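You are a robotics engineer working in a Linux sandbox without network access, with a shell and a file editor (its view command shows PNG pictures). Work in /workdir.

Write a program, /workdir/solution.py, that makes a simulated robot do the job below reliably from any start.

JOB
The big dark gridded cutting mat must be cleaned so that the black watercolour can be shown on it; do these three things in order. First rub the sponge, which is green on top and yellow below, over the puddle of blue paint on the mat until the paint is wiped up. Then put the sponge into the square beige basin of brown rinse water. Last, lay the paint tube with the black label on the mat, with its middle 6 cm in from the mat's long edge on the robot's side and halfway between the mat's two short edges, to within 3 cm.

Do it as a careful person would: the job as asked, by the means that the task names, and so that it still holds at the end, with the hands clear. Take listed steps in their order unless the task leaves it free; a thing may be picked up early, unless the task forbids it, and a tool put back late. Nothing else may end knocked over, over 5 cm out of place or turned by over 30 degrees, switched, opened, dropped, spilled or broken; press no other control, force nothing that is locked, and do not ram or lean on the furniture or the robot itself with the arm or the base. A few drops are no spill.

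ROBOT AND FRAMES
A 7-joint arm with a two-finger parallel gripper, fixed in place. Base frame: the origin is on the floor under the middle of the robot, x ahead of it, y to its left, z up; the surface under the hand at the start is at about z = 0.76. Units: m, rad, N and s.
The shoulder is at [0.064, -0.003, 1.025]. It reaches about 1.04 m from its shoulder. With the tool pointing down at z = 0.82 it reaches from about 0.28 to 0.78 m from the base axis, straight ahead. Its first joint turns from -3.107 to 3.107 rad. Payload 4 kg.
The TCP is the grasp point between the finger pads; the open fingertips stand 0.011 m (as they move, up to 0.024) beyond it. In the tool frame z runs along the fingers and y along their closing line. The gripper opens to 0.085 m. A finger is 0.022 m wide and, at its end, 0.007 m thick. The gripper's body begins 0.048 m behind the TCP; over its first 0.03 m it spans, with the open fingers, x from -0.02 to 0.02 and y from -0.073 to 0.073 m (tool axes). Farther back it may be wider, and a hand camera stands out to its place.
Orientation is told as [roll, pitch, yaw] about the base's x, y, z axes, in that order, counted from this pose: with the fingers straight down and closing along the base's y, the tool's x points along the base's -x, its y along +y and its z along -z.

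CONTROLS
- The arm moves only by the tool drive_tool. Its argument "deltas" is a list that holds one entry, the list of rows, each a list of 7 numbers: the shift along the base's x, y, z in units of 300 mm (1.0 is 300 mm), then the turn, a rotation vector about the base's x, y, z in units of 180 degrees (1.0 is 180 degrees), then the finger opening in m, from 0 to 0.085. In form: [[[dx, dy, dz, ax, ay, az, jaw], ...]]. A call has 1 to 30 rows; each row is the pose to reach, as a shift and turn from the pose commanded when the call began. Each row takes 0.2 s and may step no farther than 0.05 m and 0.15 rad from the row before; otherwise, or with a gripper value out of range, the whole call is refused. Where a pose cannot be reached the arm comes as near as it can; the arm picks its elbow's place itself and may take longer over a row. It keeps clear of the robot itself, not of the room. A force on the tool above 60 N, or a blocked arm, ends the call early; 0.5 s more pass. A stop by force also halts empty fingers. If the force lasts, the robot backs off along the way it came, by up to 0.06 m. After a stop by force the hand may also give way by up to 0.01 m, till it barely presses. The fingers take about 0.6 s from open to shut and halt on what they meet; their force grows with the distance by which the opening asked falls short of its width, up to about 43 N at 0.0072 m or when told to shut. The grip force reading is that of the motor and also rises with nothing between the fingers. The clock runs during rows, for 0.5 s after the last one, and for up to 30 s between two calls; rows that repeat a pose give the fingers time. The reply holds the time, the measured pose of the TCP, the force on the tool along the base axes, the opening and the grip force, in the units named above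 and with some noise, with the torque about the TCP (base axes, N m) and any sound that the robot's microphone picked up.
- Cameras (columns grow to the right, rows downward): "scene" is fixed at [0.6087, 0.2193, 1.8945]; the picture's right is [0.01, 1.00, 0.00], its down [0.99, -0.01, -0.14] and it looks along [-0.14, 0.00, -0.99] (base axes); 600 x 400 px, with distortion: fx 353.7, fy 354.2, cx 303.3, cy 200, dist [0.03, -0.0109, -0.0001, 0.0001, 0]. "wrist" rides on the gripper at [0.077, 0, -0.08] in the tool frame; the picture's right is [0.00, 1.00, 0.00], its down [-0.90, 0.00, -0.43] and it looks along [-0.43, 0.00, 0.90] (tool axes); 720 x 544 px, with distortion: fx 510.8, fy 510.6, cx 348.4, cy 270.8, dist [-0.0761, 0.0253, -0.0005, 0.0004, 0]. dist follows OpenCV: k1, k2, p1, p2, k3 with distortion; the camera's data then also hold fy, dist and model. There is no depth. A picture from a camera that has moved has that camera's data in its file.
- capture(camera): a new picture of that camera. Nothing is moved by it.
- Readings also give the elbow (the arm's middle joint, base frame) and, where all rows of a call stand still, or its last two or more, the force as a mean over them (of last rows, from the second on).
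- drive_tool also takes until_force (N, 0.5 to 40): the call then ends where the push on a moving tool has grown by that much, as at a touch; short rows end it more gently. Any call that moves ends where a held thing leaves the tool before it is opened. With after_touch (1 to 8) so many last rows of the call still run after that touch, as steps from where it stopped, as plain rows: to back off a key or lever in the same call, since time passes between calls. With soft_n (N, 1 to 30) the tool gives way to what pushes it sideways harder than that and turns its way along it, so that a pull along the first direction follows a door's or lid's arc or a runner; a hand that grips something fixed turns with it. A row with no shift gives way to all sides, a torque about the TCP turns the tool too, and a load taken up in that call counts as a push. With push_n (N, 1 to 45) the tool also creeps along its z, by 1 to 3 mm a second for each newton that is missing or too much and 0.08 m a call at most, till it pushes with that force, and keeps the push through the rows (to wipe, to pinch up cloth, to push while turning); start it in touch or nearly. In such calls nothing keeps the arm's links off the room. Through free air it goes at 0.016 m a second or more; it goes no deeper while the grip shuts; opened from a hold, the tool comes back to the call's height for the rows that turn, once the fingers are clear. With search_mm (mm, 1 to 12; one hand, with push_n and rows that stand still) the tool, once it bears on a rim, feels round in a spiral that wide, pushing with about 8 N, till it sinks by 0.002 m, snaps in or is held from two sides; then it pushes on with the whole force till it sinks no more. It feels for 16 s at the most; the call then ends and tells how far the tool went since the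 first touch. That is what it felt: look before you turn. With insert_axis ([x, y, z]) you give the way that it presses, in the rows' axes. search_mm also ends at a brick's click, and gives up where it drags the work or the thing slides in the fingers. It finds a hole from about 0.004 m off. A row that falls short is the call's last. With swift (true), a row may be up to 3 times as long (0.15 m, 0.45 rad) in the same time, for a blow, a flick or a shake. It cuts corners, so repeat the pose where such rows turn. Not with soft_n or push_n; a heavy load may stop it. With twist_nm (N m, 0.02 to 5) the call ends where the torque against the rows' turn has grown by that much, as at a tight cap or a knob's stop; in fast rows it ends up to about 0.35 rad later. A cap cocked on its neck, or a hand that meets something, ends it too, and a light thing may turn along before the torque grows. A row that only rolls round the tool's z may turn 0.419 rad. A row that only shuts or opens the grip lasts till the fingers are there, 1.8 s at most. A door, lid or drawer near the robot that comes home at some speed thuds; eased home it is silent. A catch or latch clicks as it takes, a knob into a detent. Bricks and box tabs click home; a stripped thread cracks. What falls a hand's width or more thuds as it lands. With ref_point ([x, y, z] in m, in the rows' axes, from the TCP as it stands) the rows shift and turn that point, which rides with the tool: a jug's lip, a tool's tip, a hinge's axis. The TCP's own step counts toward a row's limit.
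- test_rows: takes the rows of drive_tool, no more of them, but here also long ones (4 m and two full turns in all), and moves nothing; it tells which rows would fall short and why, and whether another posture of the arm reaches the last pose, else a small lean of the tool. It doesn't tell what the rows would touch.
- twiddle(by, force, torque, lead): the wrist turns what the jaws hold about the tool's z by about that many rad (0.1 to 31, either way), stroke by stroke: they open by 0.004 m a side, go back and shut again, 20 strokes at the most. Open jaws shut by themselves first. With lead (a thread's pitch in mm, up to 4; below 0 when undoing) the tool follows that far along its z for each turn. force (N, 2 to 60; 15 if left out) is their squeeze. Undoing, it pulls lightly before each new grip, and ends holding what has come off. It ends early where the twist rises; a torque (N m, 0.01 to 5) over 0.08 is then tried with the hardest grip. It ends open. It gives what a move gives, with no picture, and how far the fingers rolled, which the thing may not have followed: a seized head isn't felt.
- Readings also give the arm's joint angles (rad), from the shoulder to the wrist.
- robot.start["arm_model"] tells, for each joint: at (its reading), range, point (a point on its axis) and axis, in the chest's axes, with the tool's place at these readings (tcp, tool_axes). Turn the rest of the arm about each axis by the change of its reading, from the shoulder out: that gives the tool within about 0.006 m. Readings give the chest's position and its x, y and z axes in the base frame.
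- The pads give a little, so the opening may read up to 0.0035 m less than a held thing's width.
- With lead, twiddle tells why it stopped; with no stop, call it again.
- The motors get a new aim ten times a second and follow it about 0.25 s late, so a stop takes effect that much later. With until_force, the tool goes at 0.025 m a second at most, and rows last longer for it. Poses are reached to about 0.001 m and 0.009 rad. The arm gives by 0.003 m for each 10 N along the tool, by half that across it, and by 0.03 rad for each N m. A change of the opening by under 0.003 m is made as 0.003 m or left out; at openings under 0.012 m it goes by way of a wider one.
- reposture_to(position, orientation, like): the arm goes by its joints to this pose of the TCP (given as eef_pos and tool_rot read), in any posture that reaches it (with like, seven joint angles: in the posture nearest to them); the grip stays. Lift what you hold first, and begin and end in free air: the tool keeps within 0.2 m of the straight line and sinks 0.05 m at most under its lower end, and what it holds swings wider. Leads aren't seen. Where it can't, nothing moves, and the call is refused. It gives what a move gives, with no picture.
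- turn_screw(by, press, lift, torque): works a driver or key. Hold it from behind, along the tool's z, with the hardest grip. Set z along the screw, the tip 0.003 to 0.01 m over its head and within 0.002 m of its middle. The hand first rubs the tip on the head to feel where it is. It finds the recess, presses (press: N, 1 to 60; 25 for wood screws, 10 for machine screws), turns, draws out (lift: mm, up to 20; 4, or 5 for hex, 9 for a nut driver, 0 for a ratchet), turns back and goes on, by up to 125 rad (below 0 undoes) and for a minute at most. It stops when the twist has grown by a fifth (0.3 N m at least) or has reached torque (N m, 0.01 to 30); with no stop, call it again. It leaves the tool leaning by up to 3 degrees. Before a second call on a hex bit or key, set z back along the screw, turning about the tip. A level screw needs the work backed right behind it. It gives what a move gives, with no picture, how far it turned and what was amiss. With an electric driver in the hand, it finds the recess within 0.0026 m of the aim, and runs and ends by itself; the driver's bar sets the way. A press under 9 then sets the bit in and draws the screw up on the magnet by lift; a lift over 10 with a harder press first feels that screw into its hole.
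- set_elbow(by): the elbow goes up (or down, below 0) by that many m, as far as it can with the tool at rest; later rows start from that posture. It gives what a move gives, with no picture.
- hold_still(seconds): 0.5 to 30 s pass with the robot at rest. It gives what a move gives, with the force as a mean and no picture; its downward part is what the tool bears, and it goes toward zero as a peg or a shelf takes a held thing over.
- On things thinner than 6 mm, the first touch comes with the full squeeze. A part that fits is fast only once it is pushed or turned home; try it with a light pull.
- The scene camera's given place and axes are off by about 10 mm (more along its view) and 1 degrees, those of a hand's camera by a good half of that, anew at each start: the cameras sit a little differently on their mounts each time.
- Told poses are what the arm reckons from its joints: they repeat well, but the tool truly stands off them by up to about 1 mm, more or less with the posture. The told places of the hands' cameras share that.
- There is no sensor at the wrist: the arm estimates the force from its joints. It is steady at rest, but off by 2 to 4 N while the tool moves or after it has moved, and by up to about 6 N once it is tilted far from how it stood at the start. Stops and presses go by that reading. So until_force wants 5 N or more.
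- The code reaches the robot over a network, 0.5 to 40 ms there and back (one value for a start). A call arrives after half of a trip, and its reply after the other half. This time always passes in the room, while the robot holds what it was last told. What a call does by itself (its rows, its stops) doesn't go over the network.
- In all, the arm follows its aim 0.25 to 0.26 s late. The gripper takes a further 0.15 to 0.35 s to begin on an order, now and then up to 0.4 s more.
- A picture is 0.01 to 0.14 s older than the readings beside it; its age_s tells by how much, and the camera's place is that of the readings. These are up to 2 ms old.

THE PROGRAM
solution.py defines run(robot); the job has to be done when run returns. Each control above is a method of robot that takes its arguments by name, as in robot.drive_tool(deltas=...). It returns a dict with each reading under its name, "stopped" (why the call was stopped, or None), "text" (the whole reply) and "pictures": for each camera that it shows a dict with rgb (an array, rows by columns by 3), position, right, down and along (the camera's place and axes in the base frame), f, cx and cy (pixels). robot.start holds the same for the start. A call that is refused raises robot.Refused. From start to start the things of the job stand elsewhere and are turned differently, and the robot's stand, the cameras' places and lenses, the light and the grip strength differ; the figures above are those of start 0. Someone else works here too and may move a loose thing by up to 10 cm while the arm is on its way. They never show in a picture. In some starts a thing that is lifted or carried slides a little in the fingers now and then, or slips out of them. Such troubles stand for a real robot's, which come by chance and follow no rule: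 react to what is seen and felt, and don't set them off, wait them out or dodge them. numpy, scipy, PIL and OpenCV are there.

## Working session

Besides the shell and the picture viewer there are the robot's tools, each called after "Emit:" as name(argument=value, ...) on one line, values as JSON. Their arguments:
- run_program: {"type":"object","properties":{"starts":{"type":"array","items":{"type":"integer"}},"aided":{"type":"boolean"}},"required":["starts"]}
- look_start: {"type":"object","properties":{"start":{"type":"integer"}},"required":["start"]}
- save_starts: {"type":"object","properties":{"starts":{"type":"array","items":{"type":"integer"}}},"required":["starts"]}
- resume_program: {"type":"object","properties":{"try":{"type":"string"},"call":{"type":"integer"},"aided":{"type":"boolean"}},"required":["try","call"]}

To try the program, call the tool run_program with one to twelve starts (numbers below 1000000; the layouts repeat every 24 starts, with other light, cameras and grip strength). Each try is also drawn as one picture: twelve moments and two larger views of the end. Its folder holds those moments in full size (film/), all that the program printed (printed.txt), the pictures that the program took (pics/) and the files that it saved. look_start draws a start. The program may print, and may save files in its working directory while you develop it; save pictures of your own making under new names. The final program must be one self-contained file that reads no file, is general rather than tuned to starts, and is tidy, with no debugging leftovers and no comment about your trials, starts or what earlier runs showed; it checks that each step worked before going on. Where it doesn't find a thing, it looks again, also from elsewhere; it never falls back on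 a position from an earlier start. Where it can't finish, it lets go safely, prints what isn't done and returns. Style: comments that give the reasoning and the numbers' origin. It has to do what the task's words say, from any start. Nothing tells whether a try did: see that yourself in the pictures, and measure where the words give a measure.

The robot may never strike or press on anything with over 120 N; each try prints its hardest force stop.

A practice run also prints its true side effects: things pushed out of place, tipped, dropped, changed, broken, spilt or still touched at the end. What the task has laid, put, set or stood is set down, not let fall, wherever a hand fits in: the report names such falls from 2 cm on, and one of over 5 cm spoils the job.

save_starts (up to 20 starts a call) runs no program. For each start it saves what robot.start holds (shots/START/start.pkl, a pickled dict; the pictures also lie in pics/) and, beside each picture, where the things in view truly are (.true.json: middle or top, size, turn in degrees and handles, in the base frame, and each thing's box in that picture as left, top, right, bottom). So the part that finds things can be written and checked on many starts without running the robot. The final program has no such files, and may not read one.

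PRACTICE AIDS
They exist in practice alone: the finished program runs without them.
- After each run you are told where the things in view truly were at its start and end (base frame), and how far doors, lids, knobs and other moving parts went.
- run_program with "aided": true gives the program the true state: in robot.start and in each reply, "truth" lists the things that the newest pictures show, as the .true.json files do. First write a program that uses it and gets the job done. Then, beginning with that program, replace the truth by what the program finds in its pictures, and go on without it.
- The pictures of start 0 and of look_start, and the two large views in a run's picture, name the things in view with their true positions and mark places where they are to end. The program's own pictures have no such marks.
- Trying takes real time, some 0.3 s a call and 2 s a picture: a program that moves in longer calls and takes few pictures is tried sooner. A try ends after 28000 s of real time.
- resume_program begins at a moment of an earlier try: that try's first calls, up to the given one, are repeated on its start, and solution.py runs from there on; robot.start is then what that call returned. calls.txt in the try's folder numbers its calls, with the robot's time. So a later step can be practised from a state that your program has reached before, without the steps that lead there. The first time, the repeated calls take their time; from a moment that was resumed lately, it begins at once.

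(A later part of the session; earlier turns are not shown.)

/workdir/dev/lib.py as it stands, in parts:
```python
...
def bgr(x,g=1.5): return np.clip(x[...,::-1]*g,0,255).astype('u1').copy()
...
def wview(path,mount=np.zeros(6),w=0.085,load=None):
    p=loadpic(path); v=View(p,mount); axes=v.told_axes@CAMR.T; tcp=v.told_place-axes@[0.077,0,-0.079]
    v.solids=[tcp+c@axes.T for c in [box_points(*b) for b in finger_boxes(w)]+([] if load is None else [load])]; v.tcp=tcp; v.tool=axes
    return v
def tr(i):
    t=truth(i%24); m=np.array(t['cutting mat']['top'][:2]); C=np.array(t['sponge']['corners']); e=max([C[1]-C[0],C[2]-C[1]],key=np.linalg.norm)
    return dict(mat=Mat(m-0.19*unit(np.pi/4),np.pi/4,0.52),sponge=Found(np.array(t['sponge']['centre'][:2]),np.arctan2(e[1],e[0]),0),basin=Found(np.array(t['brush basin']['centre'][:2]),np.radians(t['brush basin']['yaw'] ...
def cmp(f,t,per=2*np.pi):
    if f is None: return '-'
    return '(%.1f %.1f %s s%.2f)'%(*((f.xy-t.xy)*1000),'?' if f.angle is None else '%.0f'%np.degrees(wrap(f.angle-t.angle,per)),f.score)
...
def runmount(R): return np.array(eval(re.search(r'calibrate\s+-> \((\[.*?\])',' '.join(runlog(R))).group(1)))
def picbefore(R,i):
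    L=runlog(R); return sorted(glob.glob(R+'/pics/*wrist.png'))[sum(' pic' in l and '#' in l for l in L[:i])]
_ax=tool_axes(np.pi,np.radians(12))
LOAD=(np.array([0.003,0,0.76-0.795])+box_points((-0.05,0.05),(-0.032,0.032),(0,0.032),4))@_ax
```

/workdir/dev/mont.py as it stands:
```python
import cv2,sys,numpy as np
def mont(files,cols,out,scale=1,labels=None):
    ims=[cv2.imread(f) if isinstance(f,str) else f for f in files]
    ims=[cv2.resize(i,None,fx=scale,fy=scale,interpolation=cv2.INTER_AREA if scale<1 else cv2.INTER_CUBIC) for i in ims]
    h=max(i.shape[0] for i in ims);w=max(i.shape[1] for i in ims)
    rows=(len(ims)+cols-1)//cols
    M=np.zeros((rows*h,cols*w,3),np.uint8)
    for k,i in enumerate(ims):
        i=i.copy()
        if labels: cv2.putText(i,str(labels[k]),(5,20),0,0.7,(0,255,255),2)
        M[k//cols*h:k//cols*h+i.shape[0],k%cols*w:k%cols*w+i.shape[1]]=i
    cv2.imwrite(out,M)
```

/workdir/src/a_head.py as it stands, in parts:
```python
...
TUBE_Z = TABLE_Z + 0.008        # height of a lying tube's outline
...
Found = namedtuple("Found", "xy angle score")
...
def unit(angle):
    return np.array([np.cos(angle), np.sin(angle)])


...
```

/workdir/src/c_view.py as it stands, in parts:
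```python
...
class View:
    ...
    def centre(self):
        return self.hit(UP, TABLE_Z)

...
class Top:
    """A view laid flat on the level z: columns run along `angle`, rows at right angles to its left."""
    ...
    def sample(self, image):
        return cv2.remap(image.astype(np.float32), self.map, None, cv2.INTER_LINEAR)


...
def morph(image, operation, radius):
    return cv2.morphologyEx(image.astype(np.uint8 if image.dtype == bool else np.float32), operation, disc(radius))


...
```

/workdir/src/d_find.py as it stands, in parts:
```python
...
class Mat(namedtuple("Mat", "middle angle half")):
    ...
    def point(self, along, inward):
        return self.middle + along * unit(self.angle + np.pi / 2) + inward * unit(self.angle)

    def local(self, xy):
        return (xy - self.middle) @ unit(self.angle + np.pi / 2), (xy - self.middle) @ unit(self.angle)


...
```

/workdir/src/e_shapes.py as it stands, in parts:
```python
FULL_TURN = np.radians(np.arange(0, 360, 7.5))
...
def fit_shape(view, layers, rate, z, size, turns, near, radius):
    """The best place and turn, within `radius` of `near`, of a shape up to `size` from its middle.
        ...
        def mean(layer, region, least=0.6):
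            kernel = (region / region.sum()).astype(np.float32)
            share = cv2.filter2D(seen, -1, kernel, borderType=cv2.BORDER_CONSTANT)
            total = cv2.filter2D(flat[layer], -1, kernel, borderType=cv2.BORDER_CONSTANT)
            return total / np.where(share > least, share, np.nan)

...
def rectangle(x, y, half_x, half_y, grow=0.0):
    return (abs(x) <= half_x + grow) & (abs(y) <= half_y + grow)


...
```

```bash
cd /workdir && cat src/f_job.py
```

```text
# ---------------------------------------------------------------------------------- the job

# A grip: its shift from the thing's middle along the thing, the TCP's height, the lean that keeps
# the mat in reach, and the openings before and in the grip.
Grip = namedtuple("Grip", "name find shift z lean wide shut")
# The pads take the sponge's upper half and squeeze it by a quarter, about 4 N. Squeezed harder, it
# folds round the fingertips and clings to them.
SPONGE_GRIP = Grip("sponge", find_sponge, 0.0, TABLE_Z + 0.035, np.radians(12), 0.08, 0.047)
# The tube is flat at the crimp, where fingertips would ride over it, and round (13 mm) at the shoulder.
# The tips end 1 mm over the table.
TUBE_GRIP = Grip("black tube", find_tube, 0.015, TABLE_Z + 0.0255, np.radians(8), 0.04, 0.009)
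HOVER = 0.06
LOW_Z = TABLE_Z + 0.065             # TCP height at which a held thing clears the tubes and the sponge


def basin_gap(points, basin):
    """How far the nearest of some points is from the basin's walls and its divider."""
    x, y = ((points[:, :2] - basin.xy) @ unit(basin.angle + turn) for turn in (0, np.pi / 2))
    outside = np.maximum(abs(x), abs(y)) - RIM_OUTER
    inside = np.minimum(RIM_INNER[0] - abs(x), RIM_INNER[1] - abs(y))
    walls = np.max([outside, inside, points[:, 2] - RIM_Z], 0)
    divider = np.max([outside, abs(x - DIVIDER_X) - 0.01, points[:, 2] - DIVIDER_Z], 0)
    return min(walls.min(), divider.min())


class Job:
    def __init__(self, robot):
        self.robot = robot
        self.arm = Arm(robot)
        camera = View(robot.start["pictures"]["wrist"])
        self.camera_at = (camera.place - self.arm.p) @ self.arm.axes
        self.camera_along = camera.axes[:, 2] @ self.arm.axes
        self.mount = np.zeros(6)
        self.mat = self.basin = None
        self.puddle = self.paint = None     # points of the puddle as it was, and of what is left of it
        self.press = -0.001                 # the gripped sponge bulges by 4 mm, so this presses it with about 5 N
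        self.last_seen = {}                 # by the thing's name
        self.held = None                    # the Grip in use
        self.taken_at = None                # the tool's pose when it closed
        self.foot = None                    # the point that lay under the held thing's middle, in tool axes
        self.load = None                    # corners of the held sponge, in tool axes

    # ------------------------------------------------------------------------------ looking

    def look(self):
        p, axes = self.arm.measured()
        solids = [box_points(*box) for box in finger_boxes(self.arm.reading["grip_width"])]
        solids += [] if self.load is None else [self.load]
        picture = self.robot.capture(camera="wrist")["pictures"]["wrist"]
        return View(picture, self.mount, [p + corners @ axes.T for corners in solids])

    def sight(self):
        """The hand camera's ray, in tool axes, through the middle of the picture or of the strip above a held sponge."""
        return self.camera_along if self.load is None else np.array([-0.1, 0.0, 1.0])

    def viewpoint(self, xy, distance, turn=0.0, lean=np.radians(20)):
        return within_reach(lambda axes: at(xy, TABLE_Z) - axes @ (self.camera_at + self.sight() * distance),
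                            tool_axes(easy_yaw(xy) + turn, lean))

    def look_at(self, xy, distance, turn=0.0, lean=np.radians(20)):
        self.go(*self.viewpoint(xy, distance, turn, lean))
        return self.look()

    def look_down(self, thing, distance):
        turn = yaw_along(thing.angle, thing.xy) - easy_yaw(thing.xy)
        return self.look_at(thing.xy, distance, turn, np.arcsin(-self.sight()[0]))

    def views_round(self, guess):
        """Views of a place from several sides, then of all the table's part that is in reach."""
        if guess is not None:
            for distance, turn in ((0.36, 0.0), (0.42, 1.0), (0.42, -1.0)):
                yield self.look_at(guess, distance, turn)
        for along, inward in ((0.1, -0.1), (-0.15, -0.1), (-0.4, -0.1), (-0.2, 0.1), (0.1, 0.1), (0.35, 0.05),
                              (0.35, -0.12)):
            yield self.look_at(self.mat.point(along, inward), 0.44)

    def seek(self, name, find):
        for view in self.views_round(self.last_seen[name].xy if name in self.last_seen else None):
            found = find(view, view.centre(), 0.2)
            if found:
                self.last_seen[name] = found
                return found
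        return None

    def pinpoint(self, name, find, distance):
        """Measures a thing from straight above, where its height cannot shift it in the picture."""
        found = self.last_seen.get(name)
        for _ in range(5):
            aim = found or self.seek(name, find)
            if not aim:
                raise Trouble(f"the {name} is nowhere to be seen")
            view = self.look_down(aim, distance)
            found = find(view, aim.xy, 0.05) or find(view, aim.xy, 0.13)
            if found:
                self.last_seen[name] = found
                if np.linalg.norm(found.xy - aim.xy) < 0.02:
                    return found, view
        raise Trouble(f"the {name} cannot be measured")

    def survey(self):
        """Calibrates the hand camera, measures the mat, and finds the puddle and the basin."""
        rough = self.spot_mat()
        self.arm.reposture(*self.viewpoint(rough.point(0, -0.06), 0.48))
        # Different heights and turns over the same print show up all six errors of the mount.
        views = [self.look_at(rough.point(along, inward), distance, turn, np.radians(lean))
                 for along, inward, distance, turn, lean in ((0.0, -0.06, 0.48, 0.0, 20), (-0.22, -0.08, 0.46, 0.0, 20),
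                                                             (0.05, -0.09, 0.36, -1.2, 12), (0.05, -0.09, 0.26, 0.0, 25),
                                                             (0.15, -0.07, 0.40, 1.2, 12))]
        self.mount, agreeing = calibrate(views)
        if agreeing < 100:
            raise Trouble("the hand camera's pictures do not agree")
        self.measure_mat(rough, views)
        for name, find in (("sponge", find_sponge), ("basin", find_basin), ("black tube", find_tube)):
            found = next(filter(None, (find(view, view.centre(), 0.22) for view in views)), None)
            if found:
                self.last_seen[name] = found
        for view in chain(views, self.views_round(None)):
            self.puddle = self.paint = find_puddle(view, self.mat)
            if self.puddle is not None:
                break
        else:
            raise Trouble("no puddle is to be seen on the mat")
        self.measure_basin()

    def spot_mat(self):
        picture = self.robot.start["pictures"]["scene"]
        for swing in (0.9, -1.8, None):
            rough = rough_mat(View(picture))
            if rough:
                return rough
            if swing:       # the arm may be in the scene camera's way
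                p = at(0.4 * unit(azimuth(self.arm.p) + swing), 1.1)
                self.arm.reposture(p, tool_axes(easy_yaw(p), 0.0))
                picture = self.robot.capture(camera="scene")["pictures"]["scene"]
        raise Trouble("the mat is nowhere to be seen")

    def measure_mat(self, rough, views):
        points = np.vstack([edge_points(view, rough.middle, rough.angle, 0.08, 0.4) for view in views])
        direction, points = fit_line(points, 0.003) if len(points) else (None, points)
        if len(points) < 60:
            raise Trouble("the mat's long edge cannot be made out")
        edge = Mat.from_edge(direction, points)
        centre = edge.local(rough.middle)[0]
        ends = {1: [], -1: []}
        for farther in (0.0, 0.1, -0.1):
            for side in ends:
                # 0.1 m in from the corner, the short edge is free of the tape that holds the mat.
                spot = edge.point(centre + side * (MAT_LENGTH / 2 + farther), 0.1)
                along = edge.local(edge_points(self.look_at(spot, 0.42), spot, edge.angle - side * np.pi / 2, 0.12, 0.07))[0]
                if len(along) and (abs(along - np.median(along)) < 0.004).sum() > 12:
                    ends[side].append(np.median(along))
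            for left, right in product(*ends.values()):
                if abs(left - right - MAT_LENGTH) < 0.02:
                    self.mat = Mat(edge.point((left + right) / 2, 0), edge.angle, (left - right) / 2)
                    return
        raise Trouble("the mat's short edges cannot be made out")

    def measure_basin(self):
        # A held sponge hides the picture's lower two thirds, so the basin must look smaller then.
        for distance in np.array([0.36, 0.42, 0.32]) + (0.0 if self.load is None else 0.18):
            basin, view = self.pinpoint("basin", find_basin, distance)
            angle = find_divider(view, basin)       # glare on the water may hide it from one place
            if angle is None and self.basin and np.linalg.norm(basin.xy - self.basin.xy) < 0.01:
                angle = self.basin.angle + wrap(basin.angle - self.basin.angle, np.pi / 2)
            if angle is not None:
                self.basin = basin._replace(angle=angle)
                return view
        raise Trouble("the basin's divider cannot be made out")

    # ------------------------------------------------------------------------------ moving and gripping

    def gap(self, p, axes, opening):
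        points = hand_points(opening)
        return basin_gap(p + (points if self.load is None else np.vstack([points, self.load])) @ axes.T, self.basin)

    def go(self, p, axes):
        """Carries things low, so that one that slips has not far to fall, unless the basin is in the way."""
        height = TRAVEL_Z
        if self.held:
            poses = steps_through([(self.arm.p, self.arm.axes)] + self.arm.way_to(p, axes, LOW_Z), 0.01)
            gaps = [self.gap(*pose, self.arm.opening) for pose in poses]
            if min(gaps) > min(0.8 * gaps[0], 0.8 * gaps[-1], 0.05):
                height = LOW_Z
        for height in (height, TRAVEL_Z + 0.04):        # what stops the hand is not run into again
            arrived = self.arm.follow(self.arm.way_to(p, axes, height))
            self.check_hold()
            if arrived:
                return

    def check_hold(self):
        """Empty fingers at rest read 0.3 N at most; the sponge gives 3 N or more, the tube over 10 N."""
        if self.held and self.arm.reading["finger_force"] < 1.2:
            name = self.held.name
            self.last_seen[name] = self.last_seen[name]._replace(xy=self.arm.p[:2])
            self.held = self.load = None
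            raise Retry(f"the {name} does not stay in the fingers")

    def grasp_pose(self, grip, found):
        """Fingers on either side of the thing; turned or rolled away from the basin if that is in the way."""
        xy = found.xy + grip.shift * unit(found.angle)
        yaw = yaw_along(found.angle, xy)
        poses = []
        for roll, turn in product(np.radians([0, 6, -6, 12, -12]), (0, np.pi)):
            if abs(wrap(yaw + turn - easy_yaw(found.xy))) < 2.4:
                # The pads bear 0.015 m beyond the TCP.
                poses.append(within_reach(lambda axes: at(xy - 0.015 * axes[:2, 2], grip.z),
                                          tool_axes(yaw + turn, grip.lean, roll)))
        return max(poses, key=lambda pose: min(self.gap(*pose, grip.wide), 0.004))

    def open_hand(self):
        self.arm.rise(TRAVEL_Z)
        if self.arm.opening < OPEN:
            self.arm.grip(OPEN)

    def pick(self, grip):
        self.open_hand()
        found, _ = self.pinpoint(grip.name, grip.find, 0.27)
        p, axes = self.grasp_pose(grip, found)
        self.go(p + HOVER * UP, axes)
        again = grip.find(self.look(), found.xy, 0.015)
        if not again or np.linalg.norm(again.xy - found.xy) > 0.008 or abs(wrap(again.angle - found.angle, np.pi)) > 0.2:
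            raise Retry(f"the {grip.name} does not stay where it was seen")
        if not self.arm.move(p, step=0.005, opening=grip.wide, until_force=8):
            self.open_hand()
            self.measure_basin()        # it may have been moved into the hand's way
            raise Retry(f"the fingers do not get down beside the {grip.name}")
        self.arm.grip(grip.shut)
        self.held, self.taken_at, self.foot = grip, (p, axes), (at(found.xy, TABLE_Z) - p) @ axes
        self.arm.move(p + 0.04 * UP, step=0.01)
        self.check_hold()

    def held_pose(self, xy, rise, yaw=None):
        """The pose that has the held thing level, with its middle at xy, `rise` higher than it lay."""
        roll, lean, _ = angles_of(self.taken_at[1])
        return within_reach(lambda axes: at(xy, TABLE_Z + rise) - axes @ self.foot,
                            tool_axes(easy_yaw(xy) if yaw is None else yaw, lean, roll))

    def set_down(self, p, axes):
        self.go(p + 0.035 * UP, axes)
        self.arm.move(p, step=0.005, until_force=8)
        grip, self.held, self.load = self.held, None, None
        self.last_seen[grip.name] = Found((p + axes @ self.foot)[:2], angles_of(axes)[2], 0.0)
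        self.arm.grip(grip.wide)
        self.arm.rise(p[2] + HOVER, step=0.015)

    # ------------------------------------------------------------------------------ the sponge

    def fetch_sponge(self):
        if self.held is None:
            self.pick(SPONGE_GRIP)
            self.check_seat(self.look())

    def in_hand(self, view):
        """The view laid on the top of a sponge in the fingers, with x ahead of the TCP."""
        (p0, axes0), (p, axes) = self.taken_at, self.arm.measured()
        # The camera rides with the hand, so the picture is read as if taken where the sponge was gripped.
        view = copy(view)
        view.place, view.axes = p0 + axes0 @ axes.T @ (view.place - p), axes0 @ axes.T @ view.axes
        return Top(view, p0[:2], 0.09, 0.001, p0[2] - 0.007, angles_of(axes0)[2] + np.pi)

    def check_seat(self, view):
        """Follows a sponge that has slid a little in the fingers; one that hangs low or askew is taken anew."""
        p0, axes0 = self.taken_at
        ahead = angles_of(axes0)[2] + np.pi
        top = self.in_hand(view)
        for green in blobs(top.sample(is_green(view.rgb)) > 0.5)[:1]:
            front = top.x[green].max()
            end = top.y[green & (top.x > front - 0.015)]
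            # Well seated, its free end is 0.0525 m ahead of the TCP and looks 0.060 m wide; it looks
            # 1 mm narrower for each 1.6 mm that it sinks.
            if abs(front - 0.0525) < 0.015 and abs(end.mean()) < 0.007 and abs(np.ptp(end) - 0.060) < 0.007:
                foot = at((front - 0.0495) * unit(ahead), TABLE_Z - p0[2])
                corners = box_points((-0.05, 0.05), (-0.032, 0.032), (0, SPONGE[2]), 4) @ turn_by(ahead * UP).T
                self.foot, self.load = foot @ axes0, (foot + corners) @ axes0
                return
        self.set_down(p0, axes0)
        raise Retry("the sponge does not sit well in the fingers")

    def rub(self):
        """Two zigzags over the paint, along the sponge's length."""
        along, across = (unit(azimuth(self.paint.mean(0)) + turn) for turn in (0, np.pi / 2))
        spans = np.array([[(self.paint @ way).min(), (self.paint @ way).max()] for way in (along, across)])
        middle = spans[0].mean() * along + spans[1].mean() * across
        stroke, side = np.maximum(np.ptp(spans, axis=1) / 2 - (0.01, 0.004), (0.022, 0.012))
        lanes = np.linspace(-side, side, 2 * int(side / 0.008) + 1)
        spots = [middle + lane * across + stroke * (-1) ** k * along for k, lane in enumerate(np.r_[lanes, lanes[::-1]])]
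        yaw = easy_yaw(middle)
        self.go(*self.held_pose(middle, 0.03, yaw))
        self.check_seat(self.look())
        self.arm.move(*self.held_pose(middle, -self.press, yaw), step=0.008, pressing=True)
        self.check_hold()
        self.arm.follow([self.held_pose(spot, -self.press, yaw) for spot in spots + [middle]], step=0.015, pressing=True)
        self.arm.rise(LOW_Z, step=0.012)
        self.check_hold()

    def paint_left(self):
        """The paint that is left on and round the puddle's place; the sponge hides much of each view."""
        middle = self.puddle.mean(0)
        along = unit(azimuth(middle))
        place = np.vstack([self.puddle - 0.03 * along, self.puddle, self.puddle + 0.03 * along])
        seen, left = [], []
        for shift in (-0.045, 0.0, 0.045, 0.075, -0.075):
            view = self.look_at(middle + shift * along, 0.2, lean=SPONGE_GRIP.lean)
            self.check_seat(view)
            top, paint = find_paint(view, self.mat, middle, 0.09)
            seen.append(top.seen)
            left.append(top.xy[paint])
            if cKDTree(top.xy[np.any(seen, 0)]).query(place)[0].max() < 0.001:
                return np.vstack(left)
        raise Retry("the wiped place cannot be seen")

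    def wipe(self):
        self.fetch_sponge()
        self.rub()
        left = self.paint_left()
        if len(left) > 4:       # square millimetres, of about 2000
            if len(left) > 0.6 * len(self.paint):
                self.press = min(self.press + 0.002, 0.005)
            self.paint = left
            raise Retry("paint is left on the mat")

    def release_pose(self):
        """The sponge about 1 cm over the water of the large compartment, with room for the fingers to open.

        The hand does not fit in, and even a light knock on the wall or the divider makes the basin slop
        over. Rolled by 10 degrees, one finger opens just over the rim and the other over the divider.
        """
        along = self.basin.angle + np.pi / 2
        xy = self.basin.xy - 0.0235 * unit(self.basin.angle)        # 8 mm clear of the divider, 10 mm of the wall
        roll = turn_by(at(np.radians(10) * unit(along), 0))
        for rise in np.arange(0.058, 0.08, 0.001):
            p, axes = self.held_pose(xy, rise, yaw_along(along, xy))
            p, axes = p + 0.025 * (roll @ UP - UP), roll @ axes     # about the sponge's middle
            openings = np.linspace(SPONGE_GRIP.shut, OPEN, 6)
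            if min(basin_gap(p + hand_points(opening) @ axes.T, self.basin) for opening in openings) > 0.003:
                break
        return p, axes

    def hover_over_basin(self):
        """Looks past the sponge at three sides of the rim, and measures the basin anew if it has been moved."""
        yaw = yaw_along(self.basin.angle + np.pi / 2, self.basin.xy)
        self.go(*self.held_pose(self.basin.xy + 0.015 * unit(yaw), 0.125, yaw))
        view = self.look()
        self.check_seat(view)
        seen = find_basin(view, self.basin.xy, 0.03, np.array([self.basin.angle]))
        if not seen or np.linalg.norm(seen.xy - self.basin.xy) > 0.005 or abs(seen.angle - self.basin.angle) > 0.07:
            self.measure_basin()
            raise Retry("the basin does not stay where it was seen")
        self.basin = seen

    def sponge_clings(self):
        """At the fingers the sponge looks 0.06 m wide, afloat only 0.046 m."""
        view = self.look()
        top = self.in_hand(view)
        sponge = top.sample(is_green(view.rgb) | is_soaked(view.rgb))
        return sponge[(abs(top.x - 0.02) < 0.01) & (abs(top.y) < 0.036)].mean() * 0.072 > 0.053

    def release(self):
        p, axes = self.release_pose()
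        self.go(at(p, TRAVEL_Z), axes)
        if not self.arm.move(p, step=0.008, until_force=8):
            self.check_hold()
            self.arm.rise(TRAVEL_Z, step=0.012)
            raise Retry("the sponge does not get down into the basin")
        self.held = self.load = None
        self.last_seen["sponge"] = Found(p[:2], angles_of(axes)[2], 0.0)
        self.arm.grip(OPEN)
        self.arm.rise(p[2] + 0.012, step=0.004)
        if self.sponge_clings():
            # It hangs on a fingertip: the rim strips it off.
            self.arm.move(self.arm.p - at(0.02 * unit(self.basin.angle), 0), step=0.003, until_force=8)
        self.arm.rise(TRAVEL_Z, step=0.012)

    def sponge_is_in(self):
        """It shows in the water, or has gone under: it left the hand over the basin, and lies nowhere else."""
        self.open_hand()
        view = self.measure_basin()
        if sponge_in_basin(view, self.basin):
            return True
        top = Top(view, self.basin.xy, RIM_OUTER + 0.03, 0.001, RIM_Z, self.basin.angle)
        dry = top.sample(is_green(view.rgb)).sum() * 1e-6 > 0.1 * SPONGE[0] * SPONGE[1]
        over = np.linalg.norm(self.last_seen["sponge"].xy - self.basin.xy) < RIM_OUTER
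        return over and not dry and not self.seek("sponge", find_sponge)

    def rinse(self):
        if self.held is None and self.sponge_is_in():
            return
        self.fetch_sponge()
        self.hover_over_basin()
        self.release()
        if not self.sponge_is_in():
            raise Retry("the sponge is not in the basin")

    # ------------------------------------------------------------------------------ the tube

    def lay_tube(self):
        goal = self.mat.point(0, GOAL_INSET)
        self.pick(TUBE_GRIP)
        self.set_down(*self.held_pose(goal, MAT_Z - TABLE_Z))
        self.open_hand()
        tube, _ = self.pinpoint("black tube", find_tube, 0.27)
        if np.linalg.norm(tube.xy - goal) > 0.015:      # half of what the job allows
            raise Retry("the tube does not lie at its place")

    def let_go(self):
        """Whatever is still held goes back to where it was taken, and the hand goes clear."""
        if self.held:
            with suppress(Retry):
                self.set_down(*self.taken_at)
        self.arm.rise(TRAVEL_Z + 0.05)


def persist(step, tries=10):
    for _ in range(tries - 1):
        with suppress(Retry):
            return step()
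    return step()


def run(robot):
    job = Job(robot)
    steps = [(job.survey, None), (job.wipe, "wiping up the paint"), (job.rinse, "putting the sponge into the basin"),
             (job.lay_tube, "laying the black tube on the mat")]
    try:
        while steps:
            persist(steps[0][0])
            steps.pop(0)
        print("Done: paint wiped up, sponge in the basin, black tube on the mat.")
    except (Trouble, robot.Refused) as trouble:
        print(f"Stopped, as {trouble}. Not done: " + ", ".join(what for _, what in steps if what) + ".")
    job.let_go()
```

```bash
cd /workdir && cat dev/build.sh dev/debug.py dev/fake.sh dev/fake.py dev/lib.py dev/pk.py dev/t_back.py; ls runs | tail -50
```

```text
cd /workdir; cat src/[a-y]_*.py $1 > solution.py; python3 -m py_compile solution.py && rm -rf __pycache__


# ---- debugging wrappers (development only)
import time as _time, functools as _ft
_state = {'truth': {}, 'n': 0, 'depth': 0}
_lf = open('log.txt', 'w')
def _log(x): _lf.write(x + '\n'); _lf.flush()
def _fmt(x):
    if isinstance(x, Found): return 'F(%.4f %.4f %.0f s%.2f)' % (*x.xy, np.degrees(x.angle), x.score)
    if isinstance(x, Mat): return 'Mat(%.4f %.4f %.2f h%.3f)' % (*x.middle, np.degrees(x.angle), x.half)
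    if isinstance(x, Grip): return x.name
    if isinstance(x, View): return 'V'
    if isinstance(x, np.ndarray):
        if x.shape == (3, 3): return 'rly' + str(np.round(np.degrees(angles_of(x))).astype(int).tolist())
        return str(np.round(x, 4).tolist()) if x.size < 7 else 'arr%s' % (x.shape,)
    if isinstance(x, (tuple, list)): return '(' + ', '.join(_fmt(y) for y in x) + ')'
    if isinstance(x, (float, np.floating)): return '%.4f' % x
    if callable(x): return ''
    return str(x)
def _wrap(f, name, skip):
    @_ft.wraps(f)
    def g(*a, **k):
        t = _time.process_time(); big = name in _BIG
        if big: _log('  ' * _state['depth'] + '> %s %s' % (name, ' '.join(_fmt(x) for x in a[skip:]))); _state['depth'] += 1
        try: r = f(*a, **k)
        except Trouble as e:
            if not hasattr(e, 'told'): e.told = 1; _log('  ' * _state['depth'] + 'RETRY ' + str(e)); print('retry:', name, e)
            raise
        finally: _state['depth'] -= big
        if not big or r is not None: _log('  ' * _state['depth'] + '%s %s -> %s  [%.1fs]' % (name, '' if big else ' '.join(_fmt(x) for x in a[skip:] if not isinstance(x, (View, Mat))), _fmt(r), _time.process_time() - t))
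        return r
    return g
_BIG = ('survey', 'wipe', 'rinse', 'lay_tube', 'pick', 'seek', 'rub', 'set_down', 'let_go', 'release', 'measure_basin')
for _n in ('find_sponge', 'find_basin', 'find_tube', 'find_divider', 'sponge_in_basin', 'find_puddle', 'calibrate', 'rough_mat', 'held_sponge', 'held_tube'):
    if _n in globals(): globals()[_n] = _wrap(globals()[_n], _n, 0 if _n != 'calibrate' else 1)
SPONGE_GRIP = SPONGE_GRIP._replace(find=find_sponge); TUBE_GRIP = TUBE_GRIP._replace(find=find_tube)
for _n in _BIG + ('grasp_pose', 'paint_left', 'release_pose', 'sponge_is_in', 'sponge_clings'):
    if hasattr(Job, _n): setattr(Job, _n, _wrap(getattr(Job, _n), _n, 1))
_cs = Job.check_seat
def _seat(self, view):
    _cs(self, view); _log('  ' * _state['depth'] + 'seat foot %s' % np.round(self.foot * 1000).astype(int).tolist())
Job.check_seat = _seat
class _Spy:
    def __init__(s, r): s.r = r; s.start = r.start; s.Refused = r.Refused; s.note(r.start, 'start')
    def note(s, rep, name, extra=''):
        moved = ''
        for t in rep.get('truth', []):
            if t['name'] in ('sponge', 'brush basin', 'black paint tube', 'white paint tube'):
                c = np.array(t['centre']); o = _state['truth'].get(t['name'])
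                if o is None or np.linalg.norm(c - o) > 0.0015:
                    _state['truth'][t['name']] = c
                    rel = ''
                    if 'eef_pos' in rep and np.linalg.norm(c - rep['eef_pos']) < 0.06:
                        rr, ll, yy = rep['tool_rot']; rel = ' rel%s' % np.round((c - rep['eef_pos']) @ tool_axes(yy, ll, rr) * 1000).astype(int).tolist()
                    moved += ' {%s %s %s%s}' % (t['name'][:6], t['centre'], (t.get('yaw'), t.get('tilt')) if 'yaw' in t else t.get('top_z'), rel)
        if name == 'capture': _log('  ' * _state['depth'] + '#%d pic%s' % (_state['n'], moved))
        else: _log('  ' * _state['depth'] + '#%d %s%s t%.0f %s F%s w%.4f/%.1f%s%s%s' % (_state['n'], name[:5], extra, rep['clock'], rep['eef_pos'], rep['ft_force'], rep['grip_width'], rep['finger_force'], ' STOP ' + str(rep['stopped']) if rep.get('stopped') else '', ''.join(' SOUND ' + l for l in rep.get('text', '').split('\n') if 'sound' in l.lower()), moved))
    def __getattr__(s, name):
        def f(**k):
            _state['n'] += 1
            rep = getattr(s.r, name)(**k); s.note(rep, name, '(%d)' % len(k['deltas'][0]) if 'deltas' in k else ''); return rep
        return f
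_run = run
def run(robot):
    _run(_Spy(robot))
cd /workdir
(cat dev/debug.py; python3 -c "import sys; print(open('dev/fake.py').read().replace('SEED',sys.argv[1]).replace('PLAN',sys.argv[2]))" "$1" "$2") > /tmp/fk.py
sh dev/build.sh /tmp/fk.py


# ---- fault injection (development only)
_job = []
_init = Job.__init__
def _init2(self, robot): _init(self, robot); _job.append(self)
Job.__init__ = _init2
_plan = {}
def _say(x): _log('FAKE ' + x); print('FAKE', x)
def _shifted(grip):
    def find(view, near, radius):
        f = grip.find(view, near, radius); m = _plan.get('move ' + grip.name)
        if m and m['looks'] > 0 and _plan.get('picking') == grip.name:
            if 'true' not in m: m['true'] = _job[0].last_seen[grip.name]
            m['looks'] -= 1
            return m['true']._replace(xy=m['true'].xy + m['by'], angle=m['true'].angle + m['turn'])
        return f
    return grip._replace(find=find)
SPONGE_GRIP = _shifted(SPONGE_GRIP); TUBE_GRIP = _shifted(TUBE_GRIP)
_pick = Job.pick
def _pick2(self, grip):
    _plan['picking'] = grip.name; m = _plan.get('move ' + grip.name)
    if m and 'true' not in m:
        m['true'] = self.last_seen[grip.name]; self.last_seen[grip.name] = m['true']._replace(xy=m['true'].xy + m['by'], angle=m['true'].angle + m['turn'])
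    try: return _pick(self, grip)
    finally: _plan['picking'] = None
Job.pick = _pick2
_hover = Job.hover_over_basin
def _hover2(self):
    m = _plan.pop('move basin', None)
    if m: self.basin = self.last_seen['basin'] = self.basin._replace(xy=self.basin.xy + m['by'], angle=self.basin.angle + m['turn'])
    return _hover(self)
Job.hover_over_basin = _hover2
class _Fake:
    def __init__(s, r): s.r = r; s.start = r.start; s.Refused = r.Refused
    def __getattr__(s, n): return getattr(s.r, n)
    def drive_tool(s, deltas, **k):
        j = _job[0]; rows = deltas[0]; key = 'slip ' + j.held.name if j.held else None
        if key in _plan and j.arm.p[2] + rows[-1][2] * 0.3 > 0.81 and not k:
            way = np.linalg.norm(np.diff(np.vstack([np.zeros(3), np.array(rows)[:, :3]]), axis=0), axis=1) * 0.3
            if way.sum() > _plan[key]:
                i = int(np.searchsorted(np.cumsum(way), _plan.pop(key))); w = rows[0][6]
                new = [r[:6] + [w if n < i else min(w + 0.04, 0.085)] for n, r in enumerate((rows + [rows[-1]] * 4)[:min(i + 4, 30)])]
                rep = s.r.drive_tool(deltas=[new]); _say('%s at %s' % (key, rep['eef_pos']))
                rep = s.r.drive_tool(deltas=[[[0] * 6 + [w]] * 3]); rep['stopped'] = 'the held thing left the tool'
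                return rep
            _plan[key] -= way.sum()
        return s.r.drive_tool(deltas=deltas, **k)
def run(robot):
    g = np.random.default_rng(int(abs(sum(robot.start['eef_pos']) * 1e4)) + SEED)
    def move(lo=0.02): return dict(by=g.uniform(lo, 0.1) * unit(g.uniform(0, 7)), turn=g.uniform(-0.5, 0.5), looks=int(g.integers(0, 3)))
    PLAN
    for k, v in _plan.items(): _say('%s %s' % (k, _fmt(list(v.values())) if isinstance(v, dict) else '%.2f' % v))
    _run(_Fake(_Spy(robot)))
import sys,glob,json,os,pickle
src=''.join(open(f).read() for f in sorted(glob.glob('/workdir/src/[a-y]_*.py')))
exec(src)
from mont import mont
from geo import load,truth
ids=sorted(int(x) for x in os.listdir('/workdir/shots'))
def loadpic(path):
    p=json.load(open(path.replace('.png','.json'))); p['rgb']=cv2.imread(path)[...,::-1].copy(); return p
def bgr(x,g=1.5): return np.clip(x[...,::-1]*g,0,255).astype('u1').copy()
CAMR=np.array([[0,1,0],[-0.9026,0,-0.4306],[-0.4306,0,0.9026]]).T
def wview(path,mount=np.zeros(6),w=0.085,load=None):
    p=loadpic(path); v=View(p,mount); axes=v.told_axes@CAMR.T; tcp=v.told_place-axes@[0.077,0,-0.079]
    v.solids=[tcp+c@axes.T for c in [box_points(*b) for b in finger_boxes(w)]+([] if load is None else [load])]; v.tcp=tcp; v.tool=axes
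    return v
def tr(i):
    t=truth(i%24); m=np.array(t['cutting mat']['top'][:2]); C=np.array(t['sponge']['corners']); e=max([C[1]-C[0],C[2]-C[1]],key=np.linalg.norm)
    return dict(mat=Mat(m-0.19*unit(np.pi/4),np.pi/4,0.52),sponge=Found(np.array(t['sponge']['centre'][:2]),np.arctan2(e[1],e[0]),0),basin=Found(np.array(t['brush basin']['centre'][:2]),np.radians(t['brush basin']['yaw']),0),tube=Found(np.array(t['black paint tube']['centre'][:2]),np.pi/4,0))
def cmp(f,t,per=2*np.pi):
    if f is None: return '-'
    return '(%.1f %.1f %s s%.2f)'%(*((f.xy-t.xy)*1000),'?' if f.angle is None else '%.0f'%np.degrees(wrap(f.angle-t.angle,per)),f.score)
import re
def runlog(R): return open(R+'/log.txt' if os.path.exists(R+'/log.txt') else R+'/printed.txt').read().split('\n')
def runmount(R): return np.array(eval(re.search(r'calibrate\s+-> \((\[.*?\])',' '.join(runlog(R))).group(1)))
def picbefore(R,i):
    L=runlog(R); return sorted(glob.glob(R+'/pics/*wrist.png'))[sum(' pic' in l and '#' in l for l in L[:i])]
_ax=tool_axes(np.pi,np.radians(12))
LOAD=(np.array([0.003,0,0.76-0.795])+box_points((-0.05,0.05),(-0.032,0.032),(0,0.032),4))@_ax
# pk.py run:call run:call ...  -> montage of the picture taken at that call
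from lib import *
ims=[];lab=[]
for a in sys.argv[1:]:
    r,c=a.split(':'); R=glob.glob('/workdir/runs/'+r)[0]; L=runlog(R)
    j=[i for i,l in enumerate(L) if ' pic' in l and '#' in l]
    if c.startswith('@'):
        k,n=c[1:].split('+'); i0=[i for i,l in enumerate(L) if re.search(k,l)][0]; i=[x for x in j if x>i0][int(n)]
    elif c.startswith('-'): i=j[int(c)]
    else: i=[x for x in j if '#%s '%c in L[x]][0]
    ims.append(np.clip(cv2.imread(picbefore(R,i+1))*1.5,0,255).astype('u1')); lab.append(R.split('start')[-1]+L[i].split()[0])
mont(ims,4 if len(ims)>6 else 3,'m1.png',0.55 if len(ims)>6 else 0.7,lab)
from lib import *
from multiprocessing import Pool
cv2.setNumThreads(1)
def raw(view,near,radius):
    white = np.log(view.rgb.min(2)); marks = morph(white, cv2.MORPH_ERODE, 2)
    def rate(x, y, mean):
        crimp, cap = mean(0, rectangle(x + 0.028, y, 0.009, 0.007)), mean(0, rectangle(x - 0.034, y, 0.003, 0.004))
        around = np.max([mean(0, rectangle(x, y - 0.013, 0.03, 0.002)), mean(0, rectangle(x, y + 0.013, 0.03, 0.002)),
                         mean(0, rectangle(x + 0.045, y, 0.003, 0.012))], 0)
        middle = mean(1, rectangle(x - 0.012, y, 0.005, 0.0015))
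        neck = mean(0, rectangle(x - 0.027, y, 0.0015, 0.004))
        return np.minimum(np.min([crimp, cap, middle+0.1], 0) - around, 0.4) + np.minimum(np.minimum(cap, middle) - neck, 0.3) - 2*np.maximum(crimp-middle-0.15,0)
    return fit_shape(view, [white, marks], rate, TUBE_Z, 0.05, FULL_TURN, near, radius)
T={78:Found(np.array([0.404,0.402]),np.radians(-159-90),0),79:Found(np.array([0.309,0.437]),np.radians(37),0),76:Found(np.array([0.351,0.396]),np.radians(45),0)}
def pos(a):
    f,s=a; v=wview(f,runmount('/workdir/runs/027_start%d'%s)); t=T[s]
    if not Top(v,t.xy,0.04,0.004).seen.all(): return None
    w=tr(s)['mat'].point(0.235,-0.075)
    return '%d h%.2f back %s  white %.2f'%(s,v.place[2]-0.76,cmp(raw(v,t.xy,0.03),t),raw(v,w,0.03).score)
def neg(a):
    R,k=a; s=int(R.split('start')[-1]); v=wview(sorted(glob.glob(R+'/pics/*wrist.png'))[k],runmount(R)); r=raw(v,v.centre(),0.2)
    return '%d %.2f@%s'%(s,r.score,np.round(tr(s)['mat'].local(r.xy),2))
P=[(f,78) for f in sorted(glob.glob('/workdir/runs/030*/pics/*wrist.png'))[1:]]+[(f,79) for f in sorted(glob.glob('/workdir/runs/031*/pics/*wrist.png'))[1:]]
for s in T: P+=[(f,s) for f in sorted(glob.glob('/workdir/runs/027_start%d/pics/*wrist.png'%s))[-11:]]
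with Pool(2) as pool:
    for o in pool.imap(pos,P):
        if o: print(o,flush=True)
    if len(sys.argv)>1: print(list(pool.imap(neg,[(R,k) for i,R in enumerate(sorted(glob.glob('/workdir/runs/026*'))) for k in (1+i%2,4+i%2,6+i%2)])))
015_start26
015_start27
015_start28
015_start29
015_start30
015_start31
015_start32
015_start33
015_start34
016_start34
017_start34
018_start34
019_start34
020_start34
021_start34
022_start34
023_start35
023_start36
023_start37
023_start48
023_start49
023_start50
023_start51
023_start52
024_start50
025_start51
026_start1008
026_start1009
026_start1010
026_start1011
026_start1012
026_start1013
026_start500022
026_start500023
026_start500024
026_start500025
026_start500026
026_start500027
027_start72
027_start73
027_start74
027_start75
027_start76
027_start77
027_start78
027_start79
028_start78
029_start79
030_start78
031_start79
```

```bash
cd /workdir/dev && ls ../runs/030*/pics ../runs/031*/pics | head -40; python3 - <<'E'
from lib import *
T={78:Found(np.array([0.404,0.402]),np.radians(-159-90),0),79:Found(np.array([0.309,0.437]),np.radians(37),0),76:Found(np.array([0.351,0.396]),np.radians(45),0)}
P=[(f,78) for f in sorted(glob.glob('/workdir/runs/030*/pics/*wrist.png'))[1:]]+[(f,79) for f in sorted(glob.glob('/workdir/runs/031*/pics/*wrist.png'))[1:]]
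for s in T: P+=[(f,s) for f in sorted(glob.glob('/workdir/runs/027_start%d/pics/*wrist.png'%s))[-11:]]
ims=[];lab=[]
for f,s in P:
    v=wview(f,runmount('/workdir/runs/027_start%d'%s)); t=T[s]
    if not Top(v,t.xy,0.04,0.004).seen.all(): continue
    top=Top(v,t.xy,0.1,0.0007,TUBE_Z); ims.append(bgr(top.sample(v.rgb),1.2)); lab.append('%d h%.2f'%(s,v.place[2]-0.76))
print(len(ims))
mont(ims[::2][:15],5,'m1.png',1.0,lab[::2][:15])
E
```

```text
../runs/030_start78/pics:
106_wrist.json
106_wrist.png
109_wrist.json
109_wrist.png
111_wrist.json
111_wrist.png
114_wrist.json
114_wrist.png
116_wrist.json
116_wrist.png

../runs/031_start79/pics:
108_wrist.json
108_wrist.png
111_wrist.json
111_wrist.png
113_wrist.json
113_wrist.png
116_wrist.json
116_wrist.png
118_wrist.json
118_wrist.png
20
```

View /workdir/dev/m1.png

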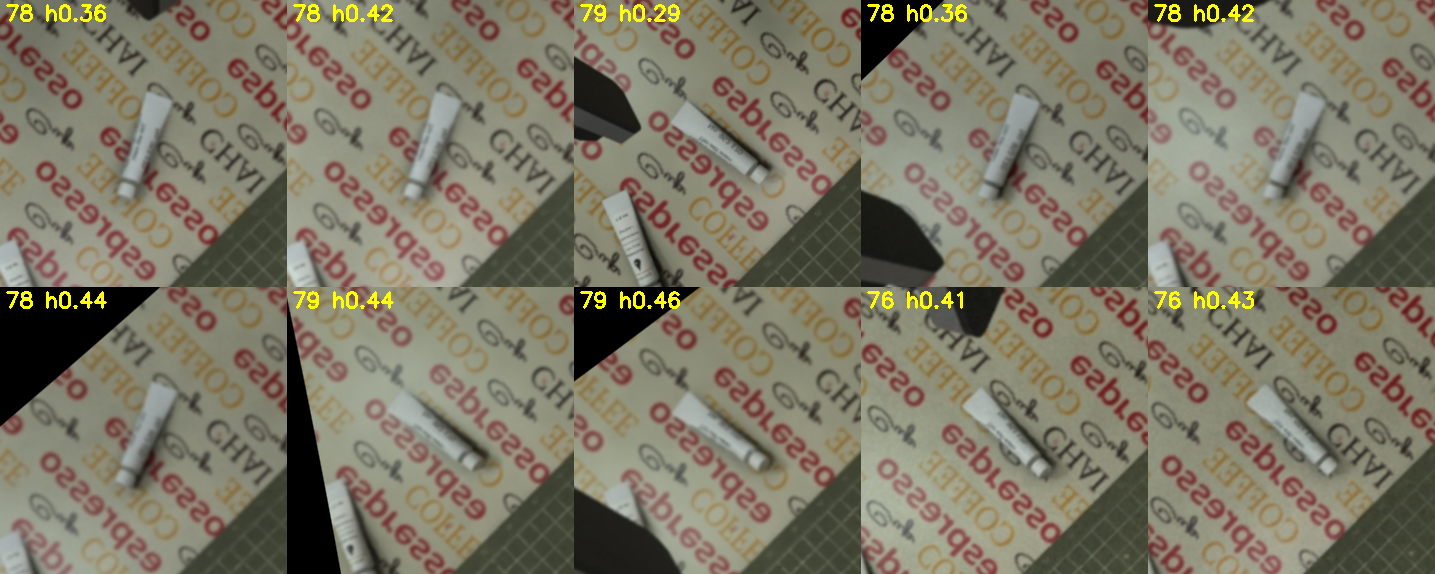

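```bash
cd /workdir/dev && cat > t_back.py <<'E'
from lib import *
from multiprocessing import Pool
cv2.setNumThreads(1)
def raw(view,near,radius,dbg=False):
    light = np.log(view.rgb[..., 2])
    white = morph(2*light - np.log(view.rgb[...,:2].max(2)), cv2.MORPH_CLOSE, 4)
    marks = morph(light, cv2.MORPH_CLOSE, 6) - light
    def rate(x, y, mean):
        body = np.min([mean(0, rectangle(x + 0.029, y, 0.008, 0.007)), mean(0, rectangle(x + 0.008, y, 0.012, 0.005)),mean(0, rectangle(x - 0.02, y, 0.016, 0.003))],0)
        around = np.max([mean(0, rectangle(x, y - 0.014, 0.035, 0.002)), mean(0, rectangle(x, y + 0.014, 0.035, 0.002)),
                         mean(0, rectangle(x + 0.046, y, 0.003, 0.01)), mean(0, rectangle(x - 0.046, y, 0.003, 0.008))], 0)
        neck = mean(1, rectangle(x - 0.027, y, 0.0015, 0.004))
        return np.minimum(body - around,0.3) + 0.3*np.minimum(neck,0.3) - 0.5*mean(1, rectangle(x + 0.029, y, 0.008, 0.006))
    f=fit_shape(view, [white, marks], rate, TUBE_Z, 0.05, FULL_TURN, near, radius)
    top=Top(view,f.xy+0.013*unit(f.angle),(0.004,0.002),0.0005,TUBE_Z+0.004,f.angle)
    return f, top.sample(marks).mean()
T={78:Found(np.array([0.404,0.402]),np.radians(-159-90),0),79:Found(np.array([0.309,0.437]),np.radians(37),0),76:Found(np.array([0.351,0.396]),np.radians(45),0)}
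def pos(a):
    f,s=a; v=wview(f,runmount('/workdir/runs/027_start%d'%s)); t=T[s]
    if not Top(v,t.xy,0.04,0.004).seen.all(): return None
    w=tr(s)['mat'].point(0.235,-0.075); b,m=raw(v,t.xy,0.03); c,n=raw(v,w,0.03)
    return '%d h%.2f back %s m%.2f  white %.2f m%.2f'%(s,v.place[2]-0.76,cmp(b,t),m,c.score,n)
def neg(a):
    R,k=a; s=int(R.split('start')[-1]); v=wview(sorted(glob.glob(R+'/pics/*wrist.png'))[k],runmount(R)); r,m=raw(v,v.centre(),0.2)
    return '%d %.2f m%.2f@%s'%(s%24,r.score,m,np.round(tr(s)['mat'].local(r.xy),2))
P=[(f,78) for f in sorted(glob.glob('/workdir/runs/030*/pics/*wrist.png'))[1:]]+[(f,79) for f in sorted(glob.glob('/workdir/runs/031*/pics/*wrist.png'))[1:]]
for s in T: P+=[(f,s) for f in sorted(glob.glob('/workdir/runs/027_start%d/pics/*wrist.png'%s))[-11:]]
with Pool(2) as pool:
    for o in pool.imap(pos,P):
        if o: print(o,flush=True)
    if len(sys.argv)>1: print(list(pool.imap(neg,[(R,k) for i,R in enumerate(sorted(glob.glob('/workdir/runs/026*'))) for k in (1+i%2,4+i%2,6+i%2)])))
E
time python3 t_back.py 1
```

```text
78 h0.36 back (0.7 2.6 2 s0.39) m0.00  white 0.38 m0.05
78 h0.27 back (0.7 0.7 2 s0.39) m0.00  white 0.38 m0.03
78 h0.42 back (2.1 2.6 0 s0.39) m0.01  white 0.38 m0.03
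79 h0.38 back (2.6 2.3 7 s0.39) m0.01  white 0.38 m0.08
79 h0.29 back (1.2 1.9 -1 s0.39) m0.01  white 0.38 m0.05
79 h0.44 back (0.5 3.1 0 s0.39) m0.04  white 0.08 m0.03
78 h0.36 back (4.5 -14.2 177 s0.32) m0.00  white -0.05 m0.01
78 h0.42 back (-0.5 1.9 -2 s0.39) m0.00  white 0.26 m0.14
78 h0.42 back (-1.2 1.9 0 s0.35) m0.00  white 0.38 m0.07
78 h0.44 back (3.1 1.2 3 s0.39) m0.00  white 0.38 m0.01
78 h0.44 back (-2.6 1.9 5 s0.39) m0.03  white 0.09 m0.02
79 h0.44 back (1.4 1.9 2 s0.39) m0.01  white 0.29 m0.10
79 h0.44 back (1.4 0.5 5 s0.26) m0.02  white -0.00 m0.40
79 h0.46 back (1.9 2.4 -2 s0.39) m0.01  white 0.38 m0.03
79 h0.46 back (1.4 1.2 2 s0.39) m0.01  white -inf m0.01
76 h0.35 back (2.6 1.2 4 s0.38) m0.01  white -inf m0.15
76 h0.41 back (2.6 2.6 7 s0.39) m0.02  white 0.33 m0.12
76 h0.41 back (0.0 0.0 3 s0.38) m0.02  white 0.13 m0.03
76 h0.43 back (1.9 0.5 6 s0.39) m0.01  white 0.38 m0.04
76 h0.43 back (0.7 0.0 7 s0.38) m0.02  white 0.11 m0.04
['0 0.29 m0.00@[0.1  0.05]', '0 0.23 m0.04@[ 0.14 -0.05]', '0 0.36 m0.02@[0.54 0.14]', '1 0.27 m0.24@[-0.34 -0.02]', '1 0.38 m0.51@[ 0.24 -0.08]', '1 0.36 m0.05@[-0.62  0.1 ]', '2 0.30 m0.06@[0.1  0.05]', '2 0.38 m0.04@[ 0.24 -0.07]', '2 0.34 m0.01@[0.54 0.16]', '3 0.29 m0.01@[-0.42 -0.12]', '3 0.38 m0.17@[ 0.24 -0.08]', '3 0.37 m0.07@[-0.62  0.1 ]', '4 0.26 m0.02@[-0.17 -0.15]', '4 0.24 m0.01@[-0.01 -0.06]', '4 0.33 m0.20@[0.54 0.08]', '5 0.32 m0.10@[-0.07 -0.01]', '5 0.37 m0.42@[ 0.23 -0.07]', '5 0.37 m0.02@[-0.61  0.1 ]', '6 0.37 m0.17@[-0.2  -0.02]', '6 0.24 m0.01@[-0.05 -0.04]', '6 0.33 m0.19@[0.58 0.23]', '7 0.29 m0.07@[-0.39 -0.07]', '7 0.38 m0.37@[ 0.24 -0.08]', '7 0.36 m0.07@[-0.62  0.1 ]', '8 0.30 m0.07@[0.1  0.05]', '8 0.22 m0.00@[-0.02 -0.12]', '8 0.32 m0.14@[0.58 0.23]', '9 0.36 m0.04@[-0.39 -0.15]', '9 0.38 m0.29@[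 0.24 -0.08]', '9 0.37 m0.04@[-0.62  0.1 ]', '10 0.30 m0.08@[0.1  0.05]', '10 0.38 m0.20@[ 0.23 -0.07]', '10 0.38 m0.01@[0.37 0.21]', '11 0.30 m0.11@[-0.34 -0.09]', '11 0.38 m0.18@[ 0.23 -0.07]', '11 0.38 m0.02@[-0.61  0.1 ]']
real	3m7.245s
user	6m6.129s
sys	0m0.654s
```

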